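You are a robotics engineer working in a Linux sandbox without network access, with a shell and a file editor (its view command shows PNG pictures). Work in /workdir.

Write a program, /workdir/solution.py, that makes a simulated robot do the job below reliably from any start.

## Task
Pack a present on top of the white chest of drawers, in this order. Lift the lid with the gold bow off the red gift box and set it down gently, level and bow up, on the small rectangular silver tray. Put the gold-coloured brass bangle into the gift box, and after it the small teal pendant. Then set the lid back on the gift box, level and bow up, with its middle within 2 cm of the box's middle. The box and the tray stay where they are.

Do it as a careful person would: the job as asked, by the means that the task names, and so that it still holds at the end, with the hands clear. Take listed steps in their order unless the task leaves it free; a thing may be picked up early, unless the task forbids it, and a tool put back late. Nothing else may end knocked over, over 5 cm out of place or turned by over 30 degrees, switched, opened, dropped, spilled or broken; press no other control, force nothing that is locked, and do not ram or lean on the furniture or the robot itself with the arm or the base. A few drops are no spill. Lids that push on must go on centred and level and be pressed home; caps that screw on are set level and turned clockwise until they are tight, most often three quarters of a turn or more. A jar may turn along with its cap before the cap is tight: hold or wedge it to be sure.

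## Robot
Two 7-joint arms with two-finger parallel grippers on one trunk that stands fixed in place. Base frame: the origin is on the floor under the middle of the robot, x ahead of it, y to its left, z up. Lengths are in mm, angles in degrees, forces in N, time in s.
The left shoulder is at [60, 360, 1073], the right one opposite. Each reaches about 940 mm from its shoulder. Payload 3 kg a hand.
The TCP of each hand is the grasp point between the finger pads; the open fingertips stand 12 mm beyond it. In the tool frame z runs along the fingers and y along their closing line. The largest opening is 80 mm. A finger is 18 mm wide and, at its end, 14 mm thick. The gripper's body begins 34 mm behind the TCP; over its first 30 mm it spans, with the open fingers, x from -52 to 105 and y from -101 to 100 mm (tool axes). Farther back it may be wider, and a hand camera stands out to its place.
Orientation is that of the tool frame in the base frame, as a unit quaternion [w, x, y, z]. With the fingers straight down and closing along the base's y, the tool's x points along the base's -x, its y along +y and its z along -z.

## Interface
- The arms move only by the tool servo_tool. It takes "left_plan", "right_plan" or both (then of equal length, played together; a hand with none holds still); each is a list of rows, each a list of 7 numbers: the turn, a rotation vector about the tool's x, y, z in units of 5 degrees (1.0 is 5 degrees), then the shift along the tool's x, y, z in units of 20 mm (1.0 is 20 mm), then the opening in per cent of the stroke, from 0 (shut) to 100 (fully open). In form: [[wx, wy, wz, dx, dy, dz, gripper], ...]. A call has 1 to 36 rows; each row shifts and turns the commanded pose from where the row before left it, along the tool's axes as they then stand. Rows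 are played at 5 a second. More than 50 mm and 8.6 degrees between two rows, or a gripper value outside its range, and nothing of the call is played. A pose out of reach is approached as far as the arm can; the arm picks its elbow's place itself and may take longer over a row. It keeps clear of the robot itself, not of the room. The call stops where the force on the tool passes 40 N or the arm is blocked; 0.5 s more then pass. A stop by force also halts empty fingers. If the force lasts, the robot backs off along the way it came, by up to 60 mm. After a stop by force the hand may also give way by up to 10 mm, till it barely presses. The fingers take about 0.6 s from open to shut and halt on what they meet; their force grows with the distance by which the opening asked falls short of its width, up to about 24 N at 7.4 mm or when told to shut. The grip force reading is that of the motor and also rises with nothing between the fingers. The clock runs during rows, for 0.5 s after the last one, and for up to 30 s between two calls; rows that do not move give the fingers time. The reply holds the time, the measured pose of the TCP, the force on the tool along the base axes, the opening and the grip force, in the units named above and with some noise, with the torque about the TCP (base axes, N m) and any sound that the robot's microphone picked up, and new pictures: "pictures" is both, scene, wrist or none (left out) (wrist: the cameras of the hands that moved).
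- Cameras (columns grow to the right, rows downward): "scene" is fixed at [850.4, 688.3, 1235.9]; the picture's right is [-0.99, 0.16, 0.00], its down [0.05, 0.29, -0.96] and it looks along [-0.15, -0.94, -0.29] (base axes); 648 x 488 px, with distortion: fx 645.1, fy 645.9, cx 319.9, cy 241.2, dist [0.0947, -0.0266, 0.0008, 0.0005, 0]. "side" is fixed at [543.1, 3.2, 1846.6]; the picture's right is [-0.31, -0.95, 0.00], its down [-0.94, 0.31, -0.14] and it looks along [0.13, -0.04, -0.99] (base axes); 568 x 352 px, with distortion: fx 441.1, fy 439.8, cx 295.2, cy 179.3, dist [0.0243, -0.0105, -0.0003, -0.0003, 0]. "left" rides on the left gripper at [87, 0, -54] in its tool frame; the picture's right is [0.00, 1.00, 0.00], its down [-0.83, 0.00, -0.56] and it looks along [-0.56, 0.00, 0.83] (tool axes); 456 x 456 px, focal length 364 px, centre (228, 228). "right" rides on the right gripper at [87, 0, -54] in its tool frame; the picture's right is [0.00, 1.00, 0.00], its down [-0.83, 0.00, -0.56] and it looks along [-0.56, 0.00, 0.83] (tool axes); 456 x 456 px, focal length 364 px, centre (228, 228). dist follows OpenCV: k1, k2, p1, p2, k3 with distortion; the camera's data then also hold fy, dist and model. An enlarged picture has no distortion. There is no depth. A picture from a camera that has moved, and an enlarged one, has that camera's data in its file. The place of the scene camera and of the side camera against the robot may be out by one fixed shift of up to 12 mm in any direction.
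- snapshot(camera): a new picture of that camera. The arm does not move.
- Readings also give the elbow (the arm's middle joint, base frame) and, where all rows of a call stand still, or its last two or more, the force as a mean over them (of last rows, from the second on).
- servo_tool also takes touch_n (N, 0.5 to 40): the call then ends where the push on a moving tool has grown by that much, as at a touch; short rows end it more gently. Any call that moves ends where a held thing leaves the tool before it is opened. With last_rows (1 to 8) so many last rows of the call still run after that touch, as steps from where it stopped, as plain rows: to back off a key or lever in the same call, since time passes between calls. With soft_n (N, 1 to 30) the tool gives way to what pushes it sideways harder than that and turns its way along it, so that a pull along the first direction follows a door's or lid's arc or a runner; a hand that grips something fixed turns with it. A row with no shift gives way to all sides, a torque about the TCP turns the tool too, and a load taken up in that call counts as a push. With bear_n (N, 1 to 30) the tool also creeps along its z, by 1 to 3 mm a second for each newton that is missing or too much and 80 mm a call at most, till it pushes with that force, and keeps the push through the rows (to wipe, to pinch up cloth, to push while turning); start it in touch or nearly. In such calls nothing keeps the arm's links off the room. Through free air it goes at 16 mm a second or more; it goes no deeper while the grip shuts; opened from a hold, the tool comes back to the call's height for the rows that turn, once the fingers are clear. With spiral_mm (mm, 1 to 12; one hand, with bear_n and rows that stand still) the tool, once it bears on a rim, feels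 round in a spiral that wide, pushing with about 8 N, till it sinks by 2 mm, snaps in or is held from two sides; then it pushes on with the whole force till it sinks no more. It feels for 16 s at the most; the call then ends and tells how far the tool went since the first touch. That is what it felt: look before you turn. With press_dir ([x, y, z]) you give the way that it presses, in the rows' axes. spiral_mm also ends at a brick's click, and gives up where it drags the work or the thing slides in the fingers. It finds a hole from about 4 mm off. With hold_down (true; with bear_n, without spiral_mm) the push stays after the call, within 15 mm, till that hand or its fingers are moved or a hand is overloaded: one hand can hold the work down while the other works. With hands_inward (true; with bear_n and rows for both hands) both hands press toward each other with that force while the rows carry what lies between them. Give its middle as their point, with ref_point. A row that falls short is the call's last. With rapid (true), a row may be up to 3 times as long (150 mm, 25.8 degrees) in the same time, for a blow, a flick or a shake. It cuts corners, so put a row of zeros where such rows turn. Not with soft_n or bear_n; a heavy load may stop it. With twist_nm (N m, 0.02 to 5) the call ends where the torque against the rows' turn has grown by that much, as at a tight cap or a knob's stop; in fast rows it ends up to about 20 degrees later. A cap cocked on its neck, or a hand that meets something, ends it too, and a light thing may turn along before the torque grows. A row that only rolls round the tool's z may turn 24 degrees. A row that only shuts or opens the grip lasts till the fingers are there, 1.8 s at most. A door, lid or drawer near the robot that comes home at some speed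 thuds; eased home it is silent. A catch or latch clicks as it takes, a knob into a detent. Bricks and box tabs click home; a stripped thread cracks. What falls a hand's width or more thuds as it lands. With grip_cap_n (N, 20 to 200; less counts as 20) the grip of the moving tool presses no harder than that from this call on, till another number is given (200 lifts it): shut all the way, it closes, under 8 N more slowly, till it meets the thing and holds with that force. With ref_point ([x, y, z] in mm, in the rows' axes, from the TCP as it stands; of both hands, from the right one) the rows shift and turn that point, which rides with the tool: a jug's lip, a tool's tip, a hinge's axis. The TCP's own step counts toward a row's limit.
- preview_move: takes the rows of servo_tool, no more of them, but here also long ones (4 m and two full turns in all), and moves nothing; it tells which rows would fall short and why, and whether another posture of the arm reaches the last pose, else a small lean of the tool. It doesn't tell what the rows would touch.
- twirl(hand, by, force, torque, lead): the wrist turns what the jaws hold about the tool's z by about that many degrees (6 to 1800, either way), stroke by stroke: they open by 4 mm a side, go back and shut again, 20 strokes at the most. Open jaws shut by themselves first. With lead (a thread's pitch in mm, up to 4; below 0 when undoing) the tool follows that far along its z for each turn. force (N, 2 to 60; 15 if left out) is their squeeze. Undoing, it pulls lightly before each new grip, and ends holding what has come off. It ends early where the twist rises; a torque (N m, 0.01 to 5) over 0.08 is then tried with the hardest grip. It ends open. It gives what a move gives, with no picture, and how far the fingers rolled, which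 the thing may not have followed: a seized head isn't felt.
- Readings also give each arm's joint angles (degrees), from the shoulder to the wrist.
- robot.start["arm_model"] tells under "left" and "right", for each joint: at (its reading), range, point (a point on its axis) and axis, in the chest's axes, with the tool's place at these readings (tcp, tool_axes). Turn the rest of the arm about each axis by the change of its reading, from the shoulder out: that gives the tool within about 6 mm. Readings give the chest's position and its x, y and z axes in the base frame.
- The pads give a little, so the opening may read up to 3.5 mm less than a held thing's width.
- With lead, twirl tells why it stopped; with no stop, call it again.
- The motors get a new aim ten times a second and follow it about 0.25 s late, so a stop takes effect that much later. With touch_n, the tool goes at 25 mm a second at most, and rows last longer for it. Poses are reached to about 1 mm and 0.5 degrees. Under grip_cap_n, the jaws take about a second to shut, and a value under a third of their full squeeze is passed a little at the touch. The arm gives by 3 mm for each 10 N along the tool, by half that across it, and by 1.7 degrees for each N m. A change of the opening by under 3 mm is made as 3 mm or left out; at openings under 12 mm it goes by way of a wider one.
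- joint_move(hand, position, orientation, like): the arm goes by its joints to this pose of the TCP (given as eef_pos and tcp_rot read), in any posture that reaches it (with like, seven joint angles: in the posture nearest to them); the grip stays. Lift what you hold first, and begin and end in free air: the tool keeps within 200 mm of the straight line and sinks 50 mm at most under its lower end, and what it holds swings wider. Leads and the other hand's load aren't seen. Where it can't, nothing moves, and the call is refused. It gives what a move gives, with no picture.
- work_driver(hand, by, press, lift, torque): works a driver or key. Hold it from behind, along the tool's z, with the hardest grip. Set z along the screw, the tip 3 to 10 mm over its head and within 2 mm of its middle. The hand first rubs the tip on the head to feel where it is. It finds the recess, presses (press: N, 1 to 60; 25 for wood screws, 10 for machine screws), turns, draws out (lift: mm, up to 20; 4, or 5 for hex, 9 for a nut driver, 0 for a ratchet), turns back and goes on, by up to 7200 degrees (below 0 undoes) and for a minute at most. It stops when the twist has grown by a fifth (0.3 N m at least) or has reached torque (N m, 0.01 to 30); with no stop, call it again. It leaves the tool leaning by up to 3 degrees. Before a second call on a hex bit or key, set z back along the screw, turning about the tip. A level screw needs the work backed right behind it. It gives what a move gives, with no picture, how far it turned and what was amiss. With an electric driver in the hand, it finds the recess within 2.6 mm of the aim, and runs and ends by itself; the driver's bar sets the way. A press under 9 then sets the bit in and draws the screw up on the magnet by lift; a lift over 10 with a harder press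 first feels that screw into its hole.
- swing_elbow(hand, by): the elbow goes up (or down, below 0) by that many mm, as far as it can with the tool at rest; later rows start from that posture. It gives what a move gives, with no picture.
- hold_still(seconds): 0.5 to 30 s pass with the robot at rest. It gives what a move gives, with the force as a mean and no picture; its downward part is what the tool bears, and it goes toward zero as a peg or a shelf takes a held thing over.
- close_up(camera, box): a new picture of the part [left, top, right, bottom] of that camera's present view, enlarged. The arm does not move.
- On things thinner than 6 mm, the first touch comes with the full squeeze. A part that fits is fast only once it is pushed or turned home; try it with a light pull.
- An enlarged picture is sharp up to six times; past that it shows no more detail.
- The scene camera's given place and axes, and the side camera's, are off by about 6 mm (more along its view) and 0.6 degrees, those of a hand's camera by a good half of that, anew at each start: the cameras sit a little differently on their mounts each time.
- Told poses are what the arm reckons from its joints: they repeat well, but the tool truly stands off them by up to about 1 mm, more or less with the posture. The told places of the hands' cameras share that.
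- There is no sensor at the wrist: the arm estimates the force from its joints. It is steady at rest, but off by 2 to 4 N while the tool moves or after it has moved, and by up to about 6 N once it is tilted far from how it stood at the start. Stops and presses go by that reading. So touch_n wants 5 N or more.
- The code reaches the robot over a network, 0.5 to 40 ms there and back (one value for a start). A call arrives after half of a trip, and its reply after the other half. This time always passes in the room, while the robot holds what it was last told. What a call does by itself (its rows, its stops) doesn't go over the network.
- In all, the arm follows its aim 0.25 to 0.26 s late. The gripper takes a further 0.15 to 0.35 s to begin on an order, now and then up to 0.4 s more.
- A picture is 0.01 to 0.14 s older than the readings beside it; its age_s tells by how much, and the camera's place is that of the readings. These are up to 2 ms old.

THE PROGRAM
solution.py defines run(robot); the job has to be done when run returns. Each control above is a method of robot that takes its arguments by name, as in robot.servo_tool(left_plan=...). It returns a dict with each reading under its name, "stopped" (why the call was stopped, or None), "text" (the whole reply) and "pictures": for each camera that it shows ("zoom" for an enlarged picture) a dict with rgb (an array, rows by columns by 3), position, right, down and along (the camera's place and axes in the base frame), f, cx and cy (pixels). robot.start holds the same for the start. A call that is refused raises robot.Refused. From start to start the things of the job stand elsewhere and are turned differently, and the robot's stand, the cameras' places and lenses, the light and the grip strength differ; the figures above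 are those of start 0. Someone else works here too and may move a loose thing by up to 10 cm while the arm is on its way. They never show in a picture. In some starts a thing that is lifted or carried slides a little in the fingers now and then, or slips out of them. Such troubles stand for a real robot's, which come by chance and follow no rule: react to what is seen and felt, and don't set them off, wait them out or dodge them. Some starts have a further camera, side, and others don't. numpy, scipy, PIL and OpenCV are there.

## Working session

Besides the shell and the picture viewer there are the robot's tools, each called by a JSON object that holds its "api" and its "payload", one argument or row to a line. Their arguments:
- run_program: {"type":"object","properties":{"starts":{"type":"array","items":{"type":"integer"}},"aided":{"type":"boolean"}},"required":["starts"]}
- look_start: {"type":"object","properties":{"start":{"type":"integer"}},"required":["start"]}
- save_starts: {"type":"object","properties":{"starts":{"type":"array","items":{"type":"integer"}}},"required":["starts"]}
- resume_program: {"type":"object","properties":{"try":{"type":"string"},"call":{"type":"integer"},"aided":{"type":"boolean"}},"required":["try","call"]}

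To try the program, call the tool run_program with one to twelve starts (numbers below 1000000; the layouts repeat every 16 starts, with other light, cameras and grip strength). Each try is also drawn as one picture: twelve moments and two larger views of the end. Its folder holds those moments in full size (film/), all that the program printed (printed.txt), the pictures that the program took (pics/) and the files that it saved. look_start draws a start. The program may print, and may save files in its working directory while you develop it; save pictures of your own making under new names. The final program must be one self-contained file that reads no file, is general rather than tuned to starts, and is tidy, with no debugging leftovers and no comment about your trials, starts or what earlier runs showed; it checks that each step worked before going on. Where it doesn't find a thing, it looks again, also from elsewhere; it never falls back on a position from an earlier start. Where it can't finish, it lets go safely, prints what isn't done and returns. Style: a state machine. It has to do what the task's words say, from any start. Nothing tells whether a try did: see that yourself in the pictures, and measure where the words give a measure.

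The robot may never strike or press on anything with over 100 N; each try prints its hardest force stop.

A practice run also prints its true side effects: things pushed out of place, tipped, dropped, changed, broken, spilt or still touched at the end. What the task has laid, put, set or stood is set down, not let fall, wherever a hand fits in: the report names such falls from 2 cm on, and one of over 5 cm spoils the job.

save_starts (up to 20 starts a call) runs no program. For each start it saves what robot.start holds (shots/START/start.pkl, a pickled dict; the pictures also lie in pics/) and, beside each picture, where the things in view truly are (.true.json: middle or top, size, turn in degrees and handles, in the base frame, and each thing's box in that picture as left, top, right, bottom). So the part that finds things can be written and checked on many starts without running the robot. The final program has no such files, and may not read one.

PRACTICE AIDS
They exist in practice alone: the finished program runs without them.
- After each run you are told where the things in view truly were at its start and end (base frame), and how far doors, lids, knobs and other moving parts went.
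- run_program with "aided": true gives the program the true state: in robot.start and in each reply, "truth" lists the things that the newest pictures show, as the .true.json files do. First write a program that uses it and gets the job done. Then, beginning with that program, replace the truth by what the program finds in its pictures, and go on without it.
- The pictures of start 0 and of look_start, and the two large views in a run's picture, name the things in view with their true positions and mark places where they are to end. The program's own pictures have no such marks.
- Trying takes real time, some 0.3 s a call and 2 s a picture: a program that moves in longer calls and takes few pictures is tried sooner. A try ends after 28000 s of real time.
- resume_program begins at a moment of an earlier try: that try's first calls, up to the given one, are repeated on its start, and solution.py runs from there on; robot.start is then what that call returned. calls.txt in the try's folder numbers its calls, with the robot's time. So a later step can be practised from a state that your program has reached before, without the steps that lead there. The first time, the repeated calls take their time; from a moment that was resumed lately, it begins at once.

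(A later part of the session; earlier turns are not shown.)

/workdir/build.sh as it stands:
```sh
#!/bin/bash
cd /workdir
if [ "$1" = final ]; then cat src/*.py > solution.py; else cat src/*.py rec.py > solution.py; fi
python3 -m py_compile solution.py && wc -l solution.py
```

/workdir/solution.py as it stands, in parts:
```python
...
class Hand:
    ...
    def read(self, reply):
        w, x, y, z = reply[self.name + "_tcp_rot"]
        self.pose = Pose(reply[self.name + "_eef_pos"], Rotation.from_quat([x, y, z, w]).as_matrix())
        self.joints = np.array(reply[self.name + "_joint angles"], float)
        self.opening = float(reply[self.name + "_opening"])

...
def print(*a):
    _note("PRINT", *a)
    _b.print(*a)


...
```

View /workdir/runs/043_start177/film.png

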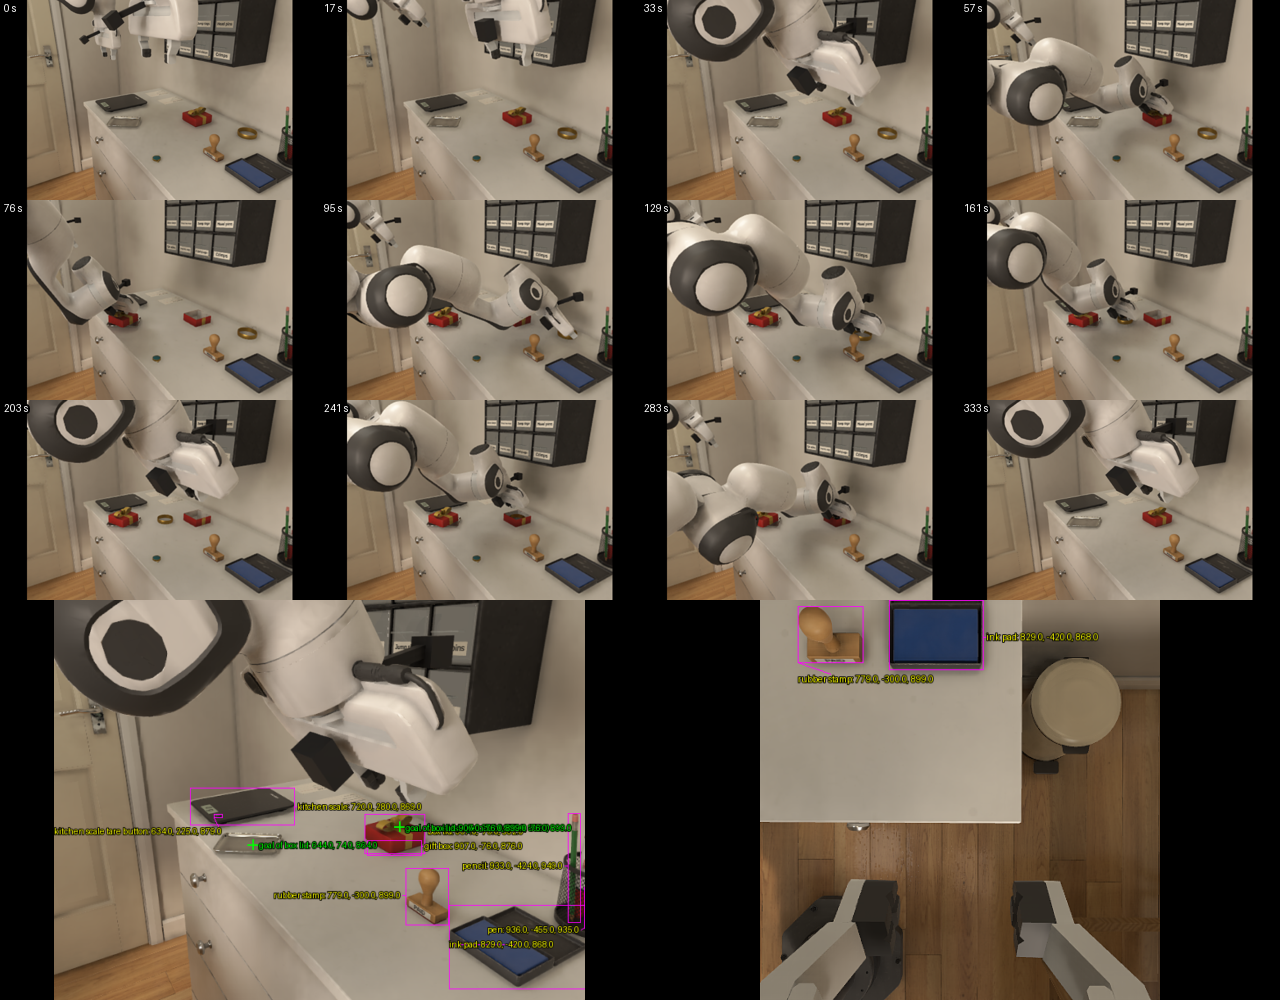

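```bash
cd /workdir && cat src/b_see.py
```

```text
# ---------------------------------------------------------------- pictures

CELL = 2.0
PLAN_X, PLAN_Y = np.arange(460.0, 1140.0, CELL), np.arange(-640.0, 640.0, CELL)
MOUNT = Pose([87.0, 0.0, -54.0], np.array([[0, 1, 0], [-0.8271, 0, -0.5621], [-0.5621, 0, 0.8271]]).T)


def ramp(values, low, high):
    return np.clip((values - low) / (high - low), 0, 1).astype(np.float32)


def sample(image, uv):
    """The image's values at the pixels uv, which have the shape (rows, columns, 2)."""
    return cv2.remap(image, uv.astype(np.float32), None, cv2.INTER_LINEAR, borderMode=cv2.BORDER_CONSTANT)


def blank(image, uv, border):
    """Clears the convex hull of the pixels uv, and a border round it."""
    hull = cv2.convexHull(np.round(np.clip(uv, -5000, 5000)).astype(np.int32))
    cv2.fillConvexPoly(image, hull, 0)
    cv2.polylines(image, [hull], True, 0, 2 * border + 1)


class View:
    """A hand camera's picture. Each colour has a mask from 0 to 1 and a shade that is linear in light."""

    def __init__(self, picture, tool, opening, mount=MOUNT):
        self.tool, self.opening = tool, opening
        self.f, self.centre = picture["f"], np.array([picture["cx"], picture["cy"]]) - 0.5
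        rgb = cv2.GaussianBlur(np.asarray(picture["rgb"], np.float32), (0, 0), 0.7)
        r, g, b = cv2.split(rgb / self._white(rgb))
        high, low = np.maximum(np.maximum(r, g), b), np.minimum(np.minimum(r, g), b)
        self.light = (r + g + b) / 3
        red = ramp((r - np.maximum(g, b)) / (r + 0.05), 0.25, 0.55)
        gold = ramp((np.minimum(r, g) - b) / (g + 0.05), 0.12, 0.42)
        teal = ramp((g - r - np.maximum(b - 1.25 * g, 0)) / (g + 0.05), 0.12, 0.4)
        dark = 1 - ramp(self.light, 0.3, 0.6)
        self.mask = {"red": red, "gold": gold, "teal": teal, "dark": dark,
                     "rim": ramp((r - g) / (r + 0.05), 0.05, 0.45) * (1 - gold),
                     "wrap": ramp((r - b) / (r + 0.05), 0.2, 0.55), "ribbon": gold,
                     "thing": np.maximum(ramp((high - low) / (high + 0.05), 0.15, 0.35),
                                         1 - ramp(self.light, 0.3, 0.5))}
        self.shade = {"rim": r - g, "gold": r - b, "wrap": r - b, "ribbon": g - b, "teal": g - r, "dark": -self.light}
        self.aim(mount)

    @staticmethod
    def _white(rgb):
        """The colour of the white top: the usual colour of the light, nearly grey pixels."""
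        pixels = rgb[::4, ::4].reshape(-1, 3)
        grey = pixels[pixels.min(1) >= 0.62 * pixels.max(1)]
        grey = grey if len(grey) > 200 else pixels
        light = grey.sum(1)
        return np.maximum(np.median(grey[light >= 0.6 * np.percentile(light, 90)], 0), 1)

    def aim(self, mount):
        """Sets the camera on this mount and marks the pixels that the fingers leave free."""
        self.camera = self.tool @ mount
        self.free = np.ones(self.light.shape, np.float32)
        inner = self.opening / 2
        tip = corners((-FINGER_HALF, FINGER_HALF), (inner, inner + FINGER_THICK), (PAD_BACK, FINGER_TIP))
        root = np.vstack([corners((-10, 10), (inner + 8, inner + FINGER_THICK), (PAD_BACK,)),
                          corners((-12, 12), (inner + 10, inner + 27), (-22, -34))])
        for part, side in product((tip, root), (1, -1)):
            blank(self.free, self.project(self.tool(part * [1, side, 1])), 3)

    def without(self, points):
        """This view with the convex body round the points out of sight."""
        view = copy(self)
        view.free = self.free.copy()
        blank(view.free, self.project(points), 3)
        return view

    def project(self, points, camera=None):
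        camera = camera or self.camera
        local = (points - camera.p) @ camera.R
        return self.centre + self.f * local[..., :2] / np.maximum(local[..., 2:], 1.0)

    def plan_to_picture(self, z):
        """The homography from (column, row) of the plan at height z to the picture."""
        lens = np.array([[self.f, 0, self.centre[0]], [0, self.f, self.centre[1]], [0, 0, 1]])
        origin = np.array([PLAN_X[0], PLAN_Y[0], z]) - self.camera.p
        return lens @ self.camera.R.T @ np.column_stack([[0, CELL, 0], [CELL, 0, 0], origin])

    def plan(self, image, z):
        """An image of this view as it lies on the level plane at height z: rows are x, columns y."""
        scale = CELL * self.f / max(self.camera.p[2] - z, 1.0)
        if scale > 2.2 and image.dtype == np.float32:
            image = cv2.GaussianBlur(image, (0, 0), min(0.35 * scale, 4.0))
        return cv2.warpPerspective(image, self.plan_to_picture(z), (len(PLAN_Y), len(PLAN_X)),
                                   flags=cv2.INTER_LINEAR | cv2.WARP_INVERSE_MAP)

    def values(self, image, points):
        """An image's values at those of the points that are in sight."""
        uv = self.project(points)[None]
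        return sample(image, uv)[sample(self.free, uv) > 0.9]


# ---------------------------------------------------------------- fitting outlines to edges

# How many pixels from where it is expected an edge is sought, round by round.
NEAR, USUAL, FAR = (5, 3, 2, 2), (12, 8, 5, 3, 2, 2), (30, 22, 16, 12, 8, 5, 3, 2, 2)


class Edge(namedtuple("Edge", "points normals colour")):
    """Points of a body at which a colour ends, with the picture's directions that lead out of it."""

    def where(self, keep):
        return Edge(self.points[keep], self.normals[keep], self.colour)


def outline(vertices, uv, colour, spacing=5.0, hole=False):
    """Points on the outline of a convex body whose vertices lie at uv, with normals away from colour."""
    ring = cv2.convexHull(uv.astype(np.float32), returnPoints=False).ravel()
    ring = np.append(ring, ring[0])
    sides = np.diff(uv[ring], axis=0)
    run = np.concatenate([[0], np.cumsum(np.linalg.norm(sides, axis=1))])
    at = np.linspace(0, run[-1], int(np.clip(run[-1] / spacing, 24, 160)), endpoint=False) + 1e-3
    k = np.searchsorted(run, at) - 1
    length = (run[k + 1] - run[k])[:, None]
    points = vertices[ring[k]] + (vertices[ring[k + 1]] - vertices[ring[k]]) * (at - run[k])[:, None] / length
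    normals = sides[k, ::-1] * [1, -1] / length
    return Edge(points, -normals if hole else normals, colour)


def find_edges(view, colour, uv, normals, reach):
    """How far along each normal the colour ends, and whether it clearly does."""
    t = np.arange(-reach - 3, reach + 3.1, 0.5)
    line = uv[:, None] + t[:, None] * normals[:, None]
    mask, shade = sample(view.mask[colour], line), sample(view.shade[colour], line)
    drop = (mask[:, :-6] - mask[:, 6:]) * (sample(view.free, line)[:, 3:-3] > 0.9)
    best = 3 + np.argmax((drop * np.exp(-0.5 * (t[3:-3] / (reach + 1)) ** 2))[:, 3:-3], 1)
    rows = np.arange(len(uv))[:, None]
    near = best[:, None] + 3 + np.arange(-4, 5)
    slope = np.maximum(shade[rows, near - 1] - shade[rows, near + 1], 1e-4) ** 2
    return (slope * t[near]).sum(1) / slope.sum(1), drop[rows[:, 0], best] > 0.22


def nudged(pose, step):
    return Pose(pose.p + step[:3], turn(step[3:]) @ pose.R)


def fit_pose(pose, views, edges_of, project, spread, reaches):
    """Moves pose until its edges lie on those in the views; spread tells how far it is likely to be off.

    Gives the pose, the share of the edge points in sight that agree with it, and the share in sight.
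    """
    first, spread = pose, np.array(spread, float)
    agreed = in_sight = 0.0
    for reach in reaches:
        rows, gaps, seen, most = [], [], 0, 0.0
        for view in views:
            count = total = 0
            for edge in edges_of(view, pose):
                uv = project(view, pose, edge.points)
                free = sample(view.free, uv[None])[0] > 0.9 if len(uv) else np.zeros(0, bool)
                total, count = total + len(uv), count + free.sum()
                if not free.any():
                    continue
                points, normals, uv = edge.points[free], edge.normals[free], uv[free]
                gap, clear = find_edges(view, edge.colour, uv, normals, reach)
                slopes = [((project(view, nudged(pose, 0.1 * unit), points) - uv) * normals).sum(1) / 0.1
                          for unit in np.eye(6)]
                rows.append(np.array(slopes).T[clear])
                gaps.append(gap[clear])
            seen, most = seen + count, max(most, count / max(total, 1))
        if sum(map(len, gaps)) < 12:
            return pose, 0.0, most
        J, gap = np.vstack(rows), np.concatenate(gaps)
        drift = np.concatenate([pose.p - first.p, turn_of(pose.R @ first.R.T)])
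        step, scale = np.zeros(6), max(0.6, reach / 4)
        for _ in range(6):
            weight = 0.25 / scale ** 2 / (1 + ((gap - J @ step) / scale) ** 2)
            step = np.linalg.solve(J.T @ (J * weight[:, None]) + np.diag(spread ** -2),
                                   J.T @ (weight * gap) - drift / spread ** 2)
        pose = nudged(pose, step)
        agreed, in_sight = float(np.sum(np.abs(gap - J @ step) < 1.5) / seen), most
    return pose, agreed, in_sight


def pad_edges(view, mount):
    """The outlines of both dark finger pads but for their grooved inner faces."""
    edges = []
    for side in (1, -1):
        inner = view.opening / 2
        pad = np.array([(x, side * y, z) for x, z in PAD_PROFILE for y in (inner, inner + PAD_THICK)])
        edge = outline(pad, view.project(pad, mount), "dark", 3.0)
        edges.append(edge.where(np.abs(edge.points[:, 1]) > inner + 2))
    return edges


def calibrate(views):
    """Finds where a hand's camera truly sits from the finger pads in its pictures."""
    def contrast(mount, edges):
        total = 0.0
        for view, edge in edges:
            uv = view.project(edge.points, mount)
            sides = sample(view.mask["dark"], np.stack([uv - 3 * edge.normals, uv + 3 * edge.normals]))
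            total += np.sum(sides[0] - sides[1])
        return total

    for view in views:
        view.free[:] = 1
    edges = [(view, edge) for view in views for edge in pad_edges(view, MOUNT)]
    shifts = np.arange(-9, 9.1, 1.5)
    rough = max((MOUNT.moved(MOUNT.R @ shift) for shift in product(shifts, shifts, shifts[::2])),
                key=lambda mount: contrast(mount, edges))
    mount, agreed, _ = fit_pose(rough, views, pad_edges, lambda view, m, points: view.project(points, m),
                                (4, 4, 4, 0.1, 0.1, 0.1), (6, 4, 3, 2))
    mount = mount if agreed > 0.3 else MOUNT
    for view in views:
        view.aim(mount)
    return mount


# ---------------------------------------------------------------- the things' looks

def rounded_square(half, radius, z):
    arc = circle(radius, z, 16)
    centres = [(1, 1), (-1, 1), (-1, -1), (1, -1)]
    return np.vstack([arc[np.arange(4 * k, 4 * k + 5) % 16] + np.array([*centre, 0]) * (half - radius)
                      for k, centre in enumerate(centres)])


LID_SHAPE = np.vstack([rounded_square(LID_HALF, LID_ROUND, 0.0)] + [
    rounded_square(LID_HALF - inset, LID_ROUND - inset, LID_HEIGHT - drop)
    for inset, drop in (LID_BEVEL * (1 - toward(angle)[:2]) for angle in (0, 22, 45, 67, 90))])
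RIBBON = corners((-RIBBON_HALF, RIBBON_HALF), (-40, 40), (LID_HEIGHT + 0.4,))
LOOPS = np.array([(along * x, y, z) for along in (1, -1) for y in (-9.5, 9.5) for x, z in
                  ((30, KNOT_TOP + 1), (46, 46), (46, LID_HEIGHT))]) @ turn(UP * LOOP_TURN).T
LID_FACE = corners(np.linspace(-36, 36, 9), np.linspace(-36, 36, 9), (LID_HEIGHT,))
LOOP_RIMS = np.array([(along * x, y, z) for along in (1, -1) for y in (-7, 7) for x, z in
                      ((24, 50.5), (29, 51), (34, 50), (39, 47.5), (43, 44))]) @ turn(UP * LOOP_TURN).T
BOX_SHAPE = np.vstack([rounded_square(BOX_HALF, 2.5, z) for z in (0.0, BOX_HEIGHT - 0.5)])
BOX_MOUTH = rounded_square(BOX_INSIDE, 0.5, BOX_HEIGHT)
RING_SHAPE = np.vstack([circle(RING_OUTSIDE - 1.2 * u * u, RING_HEIGHT * (1 + u) / 2)
                        for u in (-1, -0.5, 0, 0.5, 1)])
EYE = circle(3.2, DISC_HEIGHT / 2, 12) + [EYE_REACH - 4.2, 0, 0]
DISC_SHAPE = np.vstack([circle(DISC_RADIUS, z, 32) for z in (0.0, DISC_HEIGHT)])
DISC_FACE = circle(FACE_RADIUS, DISC_HEIGHT - 1, 32)


def lid_edges(view, pose):
    return [outline(LID_SHAPE, view.project(pose(LID_SHAPE)), "wrap")]


def within(uv, others):
    """Which of the pixels uv lie in the convex hull of the others."""
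    hull = cv2.convexHull(others.astype(np.float32))
    return np.array([cv2.pointPolygonTest(hull, (float(u), float(v)), False) > 0 for u, v in uv], bool)


def held_lid_edges(view, pose):
    """The red parts of the lid's outline and the ribbon's edges, where the bow's loops don't hide them."""
    body = outline(LID_SHAPE, view.project(pose(LID_SHAPE)), "rim")
    ribbon = outline(RIBBON, view.project(pose(RIBBON)), "ribbon")
    edges = body.where(np.abs(body.points[:, 0]) > RIBBON_HALF + 2), ribbon.where(np.abs(ribbon.points[:, 1]) < 39.5)
    return [edge.where(~within(view.project(pose(edge.points)), view.project(pose(LOOPS)))) for edge in edges]


def box_edges(view, pose):
    return [outline(BOX_SHAPE, view.project(pose(BOX_SHAPE)), "rim"),
            outline(BOX_MOUTH, view.project(pose(BOX_MOUTH)), "rim", hole=True)]


def bangle_edges(view, pose):
    """The outer outline, and the hole: what the two inner rims leave open of each other."""
    edges = [outline(RING_SHAPE, view.project(pose(RING_SHAPE)), "gold", 4.0)]
    rims = [circle(RING_INSIDE, z) for z in (0.0, RING_HEIGHT)]
    for rim, other in (rims, rims[::-1]):
        edge = outline(rim, view.project(pose(rim)), "gold", 4.0, hole=True)
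        edges.append(edge.where(within(view.project(pose(edge.points)), view.project(pose(other)))))
    return edges


def pendant_edges(view, pose):
    return [outline(DISC_FACE, view.project(pose(DISC_FACE)), "teal", 3.0)]


def pendant_back_edges(view, pose):
    return [outline(DISC_SHAPE, view.project(pose(DISC_SHAPE)), "gold", 3.0)]


def band(inner, outer):
    """A ring-shaped kernel for the plan."""
    r = np.arange(-int(outer / CELL), int(outer / CELL) + 1) * CELL
    radius = np.hypot(*np.meshgrid(r, r))
    return ((radius >= inner) & (radius <= outer)).astype(np.float32)


def turned_grid(yaw, margin):
    """For the cells of a kernel that reaches margin cells each way: their places along and across yaw."""
    r = np.arange(-margin, margin + 1) * CELL
    (x, y), (c, s, _) = np.meshgrid(r, r, indexing="ij"), toward(yaw)
    return c * x + s * y, c * y - s * x


def mean_under(image, free, kernel):
    """The mean of image under the kernel where enough of that is in sight."""
    kernel = (kernel / kernel.sum()).astype(np.float32)
    seen = cv2.filter2D(free, -1, kernel, borderType=cv2.BORDER_CONSTANT)
    return cv2.filter2D(image * free, -1, kernel, borderType=cv2.BORDER_CONSTANT) / np.maximum(seen, 0.6)


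def peaks(score, least, z):
    """The two highest places of a score on the plan, as (score, place), if they are over least."""
    for _ in range(2):
        i, j = np.unravel_index(np.argmax(score), score.shape)
        if score[i, j] > least:
            yield score[i, j], np.array([PLAN_X[i], PLAN_Y[j], z])
        cv2.circle(score, (int(j), int(i)), 20, 0, -1)


def best_few(found):
    """Of (score, pose), the few best poses that lie apart."""
    poses = []
    for _, pose in sorted(found, key=lambda item: -item[0]):
        if all(np.linalg.norm(pose.p - other.p) > 12 for other in poses):
            poses.append(pose)
    return poses[:5]


class Blob(namedtuple("Blob", "cues least face heights yaws")):
    """How a thing roughly looks from above. Its cues, (colour, kernel, weight), add up to a score on the plan,
    which is taken at its face for each of the heights at which it may lie over the top."""

    def __call__(self, views, allowed):
        """Rough poses of the thing, best first."""
        found = []
        for view, height in product(views, self.heights):
            z = TOP + height + self.face
            free = view.plan(view.free, z)
            score = allowed * sum(weight * mean_under(view.plan(view.mask[colour], z), free, kernel)
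                                  for colour, kernel, weight in self.cues)
            found += [(value, Pose(place)) for value, place in peaks(score, self.least, TOP + height)]
        return [level(*pose.p, yaw) for pose in best_few(found) for yaw in self.yaws]


def box_guesses(views, allowed):
    """Rough poses of the open box, best first: squares of its size with a red rim and no red inside."""
    z, found = TOP + BOX_HEIGHT - 1, []
    seen = sum(view.plan(view.free, z) for view in views)
    rim, red = (sum(view.plan(view.mask[colour] * view.free, z) for view in views) / np.maximum(seen, 1)
                for colour in ("rim", "red"))
    line, free = cv2.dilate(ramp(rim, 0.05, 0.3), np.ones((3, 3))), np.minimum(seen, 1)
    for yaw in range(0, 90, 5):
        edge = np.abs(turned_grid(yaw, 30)).max(0) - BOX_HALF
        score = allowed * (mean_under(line, free, np.abs(edge + 1) < 2) - 3 * mean_under(red, free, edge < -6)
                           - 0.5 * mean_under(line, free, np.abs(edge + 9) < 2))
        found += [(value, level(*place, yaw)) for value, place in peaks(score, 0.25, TOP)]
    return best_few(found)


# guesses gives rough poses; spread tells how far those may be off; tests: (colour, points, least and most share).
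Looks = namedtuple("Looks", "edges guesses spread tests")
LOOSE, LEVEL, LYING = (10, 10, 10, 8, 8, 15), (10, 10, 6, 0.02, 0.02, 15), (10, 10, 0.4, 0.02, 0.02, 15)
LOOKS = {
    "lid": Looks(lid_edges,
                 Blob([("red", band(20, 44), 1.0), ("gold", band(0, 12), 0.4)],
                      0.6, LID_HEIGHT, (LID_SEAT, 28.0), (0, 22, 45, 67)),
                 LOOSE, [("wrap", LID_FACE, 0.5, 1)]),
    "box": Looks(box_edges, box_guesses, LYING, [("red", circle(25, BOX_HEIGHT), 0, 0.3)]),
    "bangle": Looks(bangle_edges,
                    Blob([("gold", band(29, 36), 1.5), ("gold", band(0, 22), -1.0), ("gold", band(42, 48), -1.0)],
                         0.25, RING_HEIGHT / 2, (0.0, 14.0, 30.0), (0,)),
                    LOOSE, []),
    "pendant": Looks(pendant_edges,
                     Blob([("teal", band(0, 10), 1.0), ("teal", band(16, 22), -2.0)],
                          0.4, DISC_HEIGHT, (0.0, 30.0), (0,)),
                     LEVEL, [("teal", circle(7, DISC_HEIGHT), 0.4, 1)]),
    "pendant's back": Looks(pendant_back_edges,
                            Blob([("gold", band(0, 11), 1.0), ("gold", band(17, 23), -2.0)],
                                 0.5, DISC_HEIGHT, (0.0,), (0,)),
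                            LYING, [("gold", circle(7, DISC_HEIGHT), 0.5, 1),
                                    ("gold", circle(19, DISC_HEIGHT), 0, 0.25)]),
}


def fit_thing(edges, pose, views, spread, reaches=USUAL):
    return fit_pose(pose, views, edges, lambda view, at, points: view.project(at(points)), spread, reaches)


def colour_share(views, colour, points):
    """How much of a colour there is at the points in sight, and how many they are."""
    values = np.concatenate([view.values(view.mask[colour], points) for view in views])
    return float(values.sum()) / max(len(values), 1), len(values)


def looks_right(name, pose, views):
    return (-12 < pose.p[2] - TOP < 60 and pose.tilt < 60
            and all(least <= colour_share(views, colour, pose(points))[0] <= most
                    for colour, points, least, most in LOOKS[name].tests))


def turned_to_fit(name, pose, views):
    """Turns the lid's x axis along its loops, and the pendant's toward its eye."""
    if name == "lid":
        across = pose @ level(0, 0, 0, 90)
        (gold, count), (gold_across, count_across) = (colour_share(views, "gold", option(LOOP_RIMS))
                                                      for option in (pose, across))
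        return across if gold_across > gold and count_across > 0.75 * count else pose
    if name == "pendant":
        return max((pose @ level(0, 0, 0, angle) for angle in range(0, 360, 5)),
                   key=lambda option: sum(view.values(view.shade["gold"], option(EYE)).sum() for view in views))
    return pose


def starts_for(name, views, allowed, hint):
    if hint:
        yield hint
    yield from LOOKS[name].guesses(views, allowed)


def find_thing(name, views, allowed, rest_at, hint=None):
    """The pose of a thing in the views, or None. It is taken to lie level at the height that rest_at gives
    for its place, unless the views speak against that."""
    looks, best, best_share = LOOKS[name], None, 0.45 if len(views) == 1 else 0.35
    for start in starts_for(name, views, allowed, hint):
        pose, share, in_sight = fit_thing(looks.edges, start, views, looks.spread)
        rest = rest_at(pose.p)
        flat, flat_share, _ = fit_thing(looks.edges, level(*pose.p[:2], rest, pose.yaw), views, LYING, NEAR)
        benefit = 0.05 if pose.tilt > 6 else 0.25 if abs(rest - pose.p[2]) < 6 else 0.12
        if flat_share > share - benefit and abs(flat.p[2] - rest) < 4:
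            pose, share = flat.at_height(rest), max(share, flat_share)
        if share > best_share and in_sight > 0.3 and looks_right(name, pose, views):
            best, best_share = pose, share
            if share > 0.7:
                break
    return best


def box_is_gone(pose, view):
    """Whether the view shows that the open box is no longer at or near this pose."""
    fits = [fit_thing(box_edges, pose, [view], LYING, reaches) for reaches in (USUAL, FAR)]
    return fits[0][2] > 0.15 and all(share < 0.35 for _, share, _ in fits)


TRAY_RIM_LEVEL = TOP + TRAY_HEIGHT - 2


def tray_cues(view):
    """Plans at the height of the tray's rim: where the view sees, sharp lines, and what is coloured or dark."""
    flat = np.log(view.plan(view.light, TRAY_RIM_LEVEL) + 0.1)
    free = cv2.erode(view.plan(view.free, TRAY_RIM_LEVEL), np.ones((3, 3)))
    busy = ramp(np.hypot(cv2.Sobel(flat, -1, 1, 0), cv2.Sobel(flat, -1, 0, 1)), 0.15, 0.9)
    return np.array([free, free * busy, free * view.plan(view.mask["thing"], TRAY_RIM_LEVEL)])


def tray_is_gone(pose, view):
    """Whether the view shows that the tray's rim is no longer where this pose has it."""
    free, busy, _ = tray_cues(view)
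    points = corners(np.arange(-62, 63, 4), np.arange(-42, 43, 4), (0,))
    rim = pose(points[np.any(np.abs(points[:, :2]) == np.subtract(TRAY_HALF, 3), 1)])
    uv = ((rim[:, 1::-1] - [PLAN_Y[0], PLAN_X[0]]) / CELL)[None]
    in_sight = sample(cv2.erode(free, np.ones((5, 5))), uv) > 0.9
    return in_sight.mean() > 0.15 and sample(cv2.dilate(busy, np.ones((5, 5))), uv)[in_sight].mean() < 0.55


def find_tray(views, allowed):
    """The tray: a rectangle of its size with four busy sides, plain round them and with no colour inside."""
    margin = 44
    window = tuple(slice(max(k.min() - margin, 0), k.max() + margin) for k in np.nonzero(allowed))
    seen, busy, colour = (cue[window] for cue in sum(map(tray_cues, views)))
    busy, colour, free = busy / np.maximum(seen, 1), colour / np.maximum(seen, 1), np.minimum(seen, 1)
    best, best_score = None, 0.23
    for yaw in range(0, 180, 4):
        along, across = turned_grid(yaw, margin)
        u, v = np.abs(along) - TRAY_HALF[0], np.abs(across) - TRAY_HALF[1]
        ends, flanks, edge = (np.abs(u + 3) < 4) & (v < -6), (np.abs(v + 3) < 4) & (u < -6), np.maximum(u, v)
        sides = ends & (along > 0), ends & (along < 0), flanks & (across > 0), flanks & (across < 0)
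        score = allowed[window] * (np.min([mean_under(busy, free, side) for side in sides], 0)
                                   - mean_under(busy, free, np.abs(edge - 9) < 3)
                                   - ramp(mean_under(colour, free, edge < -14), 0.25, 0.8))
        i, j = np.unravel_index(np.argmax(score), score.shape)
        if score[i, j] > best_score:
            best, best_score = level(PLAN_X[window[0]][i], PLAN_Y[window[1]][j], TOP, yaw), score[i, j]
    return best
```

```bash
cd /workdir && cat src/c_arm.py src/e_room.py; grep -n "plan bangle\|STATE carry 1\|set_aside" -A1 runs/043_start184/trace.txt | cut -c1-110 | head -20
```

```text
# ---------------------------------------------------------------- the arms' shape and reach

def beads(a, b, radius, spacing):
    """Spheres (x, y, z, radius) along a line."""
    a, b = np.array([*a, radius], float), np.array([*b, radius], float)
    return np.linspace(a, b, int(np.linalg.norm(a - b) / spacing) + 2)


def hand_spheres():
    """The gripper's body, the block and the camera beside it, and the flange."""
    parts = [beads((x, -92, z), (x, 92, z), 10, 9)
             for x, z in ((-10, -44), (10, -44), (-16, -62), (16, -62), (-20, -82), (20, -82))]
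    parts += [beads((x, -25, z), (x, 25, z), 3, 6) for x in (-49, -35) for z in (-47, -64, -81)]
    parts += [beads((0, -70, -100), (0, 70, -100), 33, 20), beads((0, 0, -120), (0, 0, -160), 46, 20),
              beads((0, -62, -128), (0, 62, -128), 38, 20), beads((30, 0, -94), (85, 0, -72), 8, 9),
              beads((92, -5, -66), (92, 5, -66), 20, 10)]
    return np.vstack(parts)


def finger_spheres(opening):
    profile = [(2, 10), (12, 10), (12, -5), (24, -23), (24, -34)]
    one = np.vstack([beads((x, a[0], a[1]), (x, b[0], b[1]), 2, 4)
                     for a, b in zip(profile, profile[1:]) for x in (-7.5, 7.5)])
    one[:, 1] += opening / 2
    return np.vstack([one, one * [1, -1, 1, 1]])


HAND_SPHERES = hand_spheres()
STRETCHED = 36.0


class Arm:
    """One arm's kinematics, from the model that the robot gives of itself."""

    def __init__(self, hand, start):
        model = start["arm_model"][hand]
        chest = Pose(start["chest position"], np.array(start["chest axes"], float).T)
        self.hand = hand
        self.zero = np.array(model["at"], float)
        self.low, self.high = np.array(model["range"], float).T
        self.points = chest(np.array(model["point"], float))
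        self.axes = np.array(model["axis"], float) @ chest.R.T
        self.axes /= np.linalg.norm(self.axes, axis=1, keepdims=True)
        self.tool = chest @ Pose(model["tcp"], Rotation.from_matrix(
            np.array(model["tool_axes"], float).T).as_matrix())
        self.shoulder = self.points[0]
        self.forearm, self.wrist = self._link_spheres()

    def _link_spheres(self):
        """Forearm and wrist at the model's own joint angles. The forearm bows to the inner side."""
        centre, back = self.points[5], -self.tool.R[:, 2]
        along = self.axes[4] * np.sign(self.axes[4] @ (centre - self.points[3]))
        inner = np.cross(along, back)
        inner *= SIDE[self.hand] / np.linalg.norm(inner)
        forearm = np.vstack([
            beads(centre + 45 * inner, centre + 66 * inner, 53, 20),
            beads(centre + 90 * inner - 30 * along, centre + 85 * inner - 130 * along, 40, 25),
            beads(centre + 55 * inner - 170 * along, centre + 25 * inner - 205 * along, 45, 25),
            beads(centre - 230 * along, centre - 330 * along, 58, 35)])
        top = self.points[6] + back * ((centre - self.points[6]) @ back)
        wrist = np.vstack([beads(centre - 15 * inner, centre + 20 * inner, 50, 20),
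                           beads(centre - 12 * inner, top - 12 * inner, 48, 25),
                           beads(top - 40 * back, top + 50 * back, 48, 25)])
        return forearm, wrist

    def links(self, q):
        """How each link has moved from where the model has it."""
        moves, move = [], Pose(np.zeros(3))
        for point, axis, angle in zip(self.points, self.axes, q - self.zero):
            R = turn(axis * angle)
            move = move @ Pose(point - R @ point, R)
            moves.append(move)
        return moves

    def solve(self, q, goal, rounds=25):
        """The joint angles nearest to q that put the tool at goal, or None. A joint at its end stays there."""
        q = np.array(q, float)
        if np.linalg.norm(goal.p - self.shoulder) > 980:
            return None
        for _ in range(rounds):
            moves = self.links(q)
            tool = moves[-1] @ self.tool
            twist = cv2.Rodrigues(goal.R @ tool.R.T)[0].ravel()
            error = np.concatenate([goal.p - tool.p, 300 * twist])
            if np.linalg.norm(error) < 0.5:
                return q if q[3] > STRETCHED else None
            axes = np.array([m.R @ a for m, a in zip(moves, self.axes)])
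            points = np.array([m(p) for m, p in zip(moves, self.points)])
            J = np.vstack([np.cross(axes, tool.p - points).T, 300 * axes.T])
            for _ in range(2):
                step = np.degrees(J.T @ np.linalg.solve(J @ J.T + 20 * np.eye(6), error))
                J *= np.where(step > 0, q < self.high, q > self.low)
            q = np.clip(q + step * 25 / max(np.abs(step).max(), 25), self.low, self.high)
        return None

    def slack(self, q):
        """How far the nearest joint is from its end, the stretched elbow counting as one."""
        return min(np.min(q - self.low) - 8, np.min(self.high - q) - 8, q[3] - STRETCHED)

    def spheres(self, q):
        moves = self.links(q)
        return np.vstack([placed(moves[4], self.forearm), placed(moves[5], self.wrist)])


def placed(pose, spheres):
    return np.column_stack([pose(spheres[:, :3]), spheres[:, 3]])


# ---------------------------------------------------------------- the room

def find_top(views):
    """The x of the top's front edge and the y of its middle, from where its white ends."""
    total = sum(view.plan((view.light - view.mask["thing"]).clip(0, 1) * view.free, TOP) for view in views)
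    seen = sum(view.plan(view.free, TOP) for view in views)
    white = np.ma.masked_where(seen < 0.5, total / np.maximum(seen, 0.5))
    ahead = (white[4:] - white[:-4])[:120, np.abs(PLAN_Y) < 320].filled(0).mean(1)
    row = 2 + int(np.argmax(ahead))
    across = (white[:, 4:] - white[:, :-4])[row + 4:row + 60].filled(0).mean(0)
    width = int(TOP_WIDTH / CELL)
    across = ndimage.uniform_filter1d(across, 5)
    column = 2 + int(np.argmax(across[:-width] - across[width:]))
    return float(PLAN_X[row]), float(PLAN_Y[column] + TOP_WIDTH / 2)


def silhouettes(view, front, known):
    """The convex outlines of what stands in a view behind the front edge, but for the known bodies."""
    mask = ((view.mask["thing"] * view.free) > 0.5).astype(np.uint8)
    blank(mask, view.project(corners((front - 150, front), (-700, 700), (TOP,))), 4)
    for points in known:
        blank(mask, view.project(points), 5)
    filled = np.zeros_like(mask)
    for contour in cv2.findContours(mask, cv2.RETR_EXTERNAL, cv2.CHAIN_APPROX_SIMPLE)[0]:
        cv2.fillConvexPoly(filled, cv2.convexHull(contour), 1)
    return filled


def clutter_heights(views, allowed, known):
    """For each cell of the plan, how high something stands there, leaving out the known bodies.

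    A column rises while no view sees the white top through it. A wide thing would so seem tall: it is
    cut off well over the height at which it makes up most of its outline in the views.
    """
    filled = [silhouettes(view, PLAN_X[allowed.any(1)][0], known) for view in views]
    free = [(view.free > 0.9).astype(np.uint8) for view in views]
    left = [mask & seen for mask, seen in zip(filled, free)]
    column, heights, rise = allowed > 0, np.zeros(allowed.shape), 4.0
    levels, gains = np.arange(0.0, 200.0, rise), []
    for z in TOP + levels:
        seen = np.array([view.plan(mask, z) for view, mask in zip(views, free)])
        full = np.array([view.plan(mask, z) for view, mask in zip(views, filled)])
        column &= np.all(full >= seen, 0) & (np.any(seen, 0) | (z > TOP))
        solid = cv2.morphologyEx(column.astype(np.uint8), cv2.MORPH_OPEN, band(0, 8).astype(np.uint8))
        if z == TOP:
            labels, count = ndimage.label(solid)
        heights += rise * solid
        gain = sum(view.plan(mask, z) & solid for view, mask in zip(views, left))
        gains.append(ndimage.sum(gain, labels, np.arange(count + 1)))
        for view, mask in zip(views, left):
            mask &= 1 - cv2.warpPerspective(solid, view.plan_to_picture(z), mask.shape[::-1])
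    explained = np.cumsum(gains[1:], 0)
    enough = levels[1 + np.argmax(explained >= 0.6 * explained[-1], 0)]
    wide = np.bincount(labels.ravel()) * CELL ** 2 > 4000
    return np.minimum(heights, np.where(wide, 2 * enough + 4, np.inf)[labels])


def block(half_x, half_y, low, high):
    """Points that fill a cuboid."""
    return corners(*(np.linspace(a, b, int((b - a) / 5) + 2)
                     for a, b in ((-half_x, half_x), (-half_y, half_y), (low, high))))


BODIES = {
    "lid": np.vstack([block(LID_HALF, LID_HALF, 0, LID_HEIGHT),
                      block(LID_HALF, 9, LID_HEIGHT, KNOT_TOP) @ turn(UP * LOOP_TURN).T]),
    "box": block(BOX_HALF, BOX_HALF, 0, BOX_HEIGHT),
    "tray": block(*TRAY_HALF, 0, TRAY_HEIGHT),
    "bangle": np.vstack([circle(RING_OUTSIDE, z) for z in (0, RING_HEIGHT / 2, RING_HEIGHT)]),
    "pendant": np.vstack([circle(DISC_RADIUS, 0, 16), circle(DISC_RADIUS, DISC_HEIGHT, 16), EYE]),
}
SYMMETRY = {"lid": 90.0, "box": 90.0, "tray": 180.0, "bangle": 0.1, "pendant": 360.0}


class Scene:
    """What is known of the top: where it is, the poses of the things, and the clutter on it."""

    def __init__(self, views):
        self.front, self.middle = find_top(views)
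        self.on_top = np.outer((PLAN_X > self.front) & (PLAN_X < self.front + TOP_DEPTH),
                               np.abs(PLAN_Y - self.middle) < TOP_WIDTH / 2).astype(np.float32)
        self.poses, self.face_down = {}, False
        self.clutter = np.zeros((0, 3))

    def map_clutter(self, views):
        heights = clutter_heights(views, self.on_top, [pose(BODIES[name]) for name, pose in self.poses.items()])
        rows, columns, levels = np.nonzero(heights[::2, ::2, None] >= np.arange(4.0, 204.0, 4.0))
        self.clutter = np.column_stack([PLAN_X[2 * rows], PLAN_Y[2 * columns], TOP + 4.0 * (levels + 1)])

    def note_obstacle(self, place):
        """Notes something that was felt under this place, as clutter that may be as big as the box."""
        self.clutter = np.vstack([self.clutter, block(55, 55, TOP, min(place[2], TOP + BOX_HEIGHT)) + [*place[:2], 0]])

    def with_pose(self, name, pose):
        other = copy(self)
        other.poses = {**self.poses, name: pose}
        return other

    def rest(self, name, place):
        """The height at which a thing lies level at a place."""
        def over(other, half):
            pose = self.poses.get(other)
            return other != name and pose is not None and np.all(np.abs(pose.inverse()(place)[:2]) < half)

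        if name == "lid":
            return TOP + (LID_SEAT if over("box", 15) else TRAY_HEIGHT if over("tray", 30) else 0)
        if name == "box":
            return TOP
        if over("lid", LID_HALF):
            return self.poses["lid"].p[2] + LID_HEIGHT
        return TOP + (BOX_FLOOR if over("box", BOX_INSIDE) or over("tray", TRAY_HALF) else 0)

    def locate(self, name, views, radius=np.inf):
        """Looks for a thing in the views, within radius of where it was, and notes its pose. Gives that or None."""
        old = self.poses.get(name)
        allowed = self.on_top
        if old is not None:
            allowed = allowed * (np.hypot(PLAN_X[:, None] - old.p[0], PLAN_Y - old.p[1]) < radius)
        if not allowed.any():
            return None
        if name == "tray":
            pose = find_tray(views, allowed)
        else:
            pose = find_thing(name, views, allowed, lambda place: self.rest(name, place), old)
        if name == "pendant":
            self.face_down = pose is None
        if name == "pendant" and self.face_down:
            if "lid" in self.poses:
                views = [view.without(self.poses["lid"](BODIES["lid"])) for view in views]
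            pose = find_thing("pendant's back", views, allowed, lambda place: self.rest(name, place))
        if pose is not None:
            period, last = SYMMETRY[name], old.yaw if old else 0.0
            pose = pose @ level(0, 0, 0, period * round(wrap(last - pose.yaw) / period))
            pose = self.poses[name] = turned_to_fit(name, pose, views)
        return pose

    def locate_box(self, views, radius=np.inf, inside=True):
        """Looks for the open box. What is packed in it moves along and, with inside, is looked for as well."""
        before = self.poses["box"]
        packed = [name for name in ("bangle", "pendant") if self.holds("box", name)]
        pose = self.locate("box", views, radius)
        for name in packed if pose else ():
            self.poses[name] = self.poses[name].moved(pose.p - before.p)
            if inside:
                self.locate(name, views, 25)
        return pose

    def holds(self, target, name):
        """Whether a thing, as last seen, is where it belongs on or in its target."""
        if name not in self.poses or target not in self.poses:
            return False
        pose, off = self.poses[name], apart(self.poses[name].p, self.poses[target].p)
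        height = pose.p[2] - TOP
        if target == "tray":
            return off < 18 and pose.tilt < 7 and abs(height - TRAY_HEIGHT) < 6
        if name == "lid":
            return off < 10 and pose.tilt < 4 and height < LID_SEAT + 6
        if name == "bangle":
            return off < 12 and pose.tilt < 15 and height < BOX_FLOOR + 9
        return off < BOX_INSIDE and height < BOX_HEIGHT - 8

    def is_hidden(self, name):
        """Whether a thing, as last seen, is packed in the box or is the tray with the lid over it."""
        if name == "tray" and "tray" in self.poses and "lid" in self.poses:
            return np.all(np.abs(self.poses["tray"].inverse()(self.poses["lid"].p)[:2]) < np.add(TRAY_HALF, LID_HALF))
        return name != "lid" and self.holds("box", name)

    def tree(self, without):
        bodies = [pose(BODIES[name]) for name, pose in self.poses.items() if name not in without]
        return cKDTree(np.vstack([self.clutter, *bodies, np.zeros((1, 3))]), balanced_tree=False)
74:    plan bangle right score 18 lean 30 head 15
75-STATE approach 1
--
93:STATE carry 1
94:STATE set_aside 1
95-      #62 r t=109 n=2 [698.5, -156.5, 928.1] op 33.6 F[1, 3, -3] q[11, 24, 5, 121, -19, 6, -162] 
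--
125:    plan bangle right score 14 lean 30 head 20
126-STATE approach 1
--
144:STATE carry 1
145-      #98 r t=175 n=2 [787.3, -116.6, 929.1] op 33.8 F[1, 1, -4] q[18, 37, 1, 98, 0, 15, -181] 
```

```bash
cd /workdir && ./build.sh final && awk 'length>120{print FILENAME": "FNR}' solution.py; python3 -m pyflakes solution.py 2>&1 | head; python3 - <<'EOF'
import ast,re,collections
s=open('solution.py').read(); t=ast.parse(s)
names=set()
for n in ast.walk(t):
    if isinstance(n,(ast.FunctionDef,ast.ClassDef)): names.add(n.name)
    if isinstance(n,ast.Name) and isinstance(n.ctx,ast.Store): names.add(n.id)
    if isinstance(n,ast.Attribute) and isinstance(n.ctx,ast.Store): names.add(n.attr)
print('used once:',[n for n in names if len(re.findall(r'\b%s\b'%n,s))==1])
print(re.findall(r'.*\b(?:open\(|truth|debug|trial|TODO|earlier|start \d).*',s))
EOF
md5sum solution.py; cp solution.py v/final_044.py; cp -r src v/src_044
```

```text
1730 solution.py
python3.13: No module named pyflakes
used once: ['__matmul__']
[]
19e9929cf9dff4a86a8783defa5b4bf5  solution.py
```

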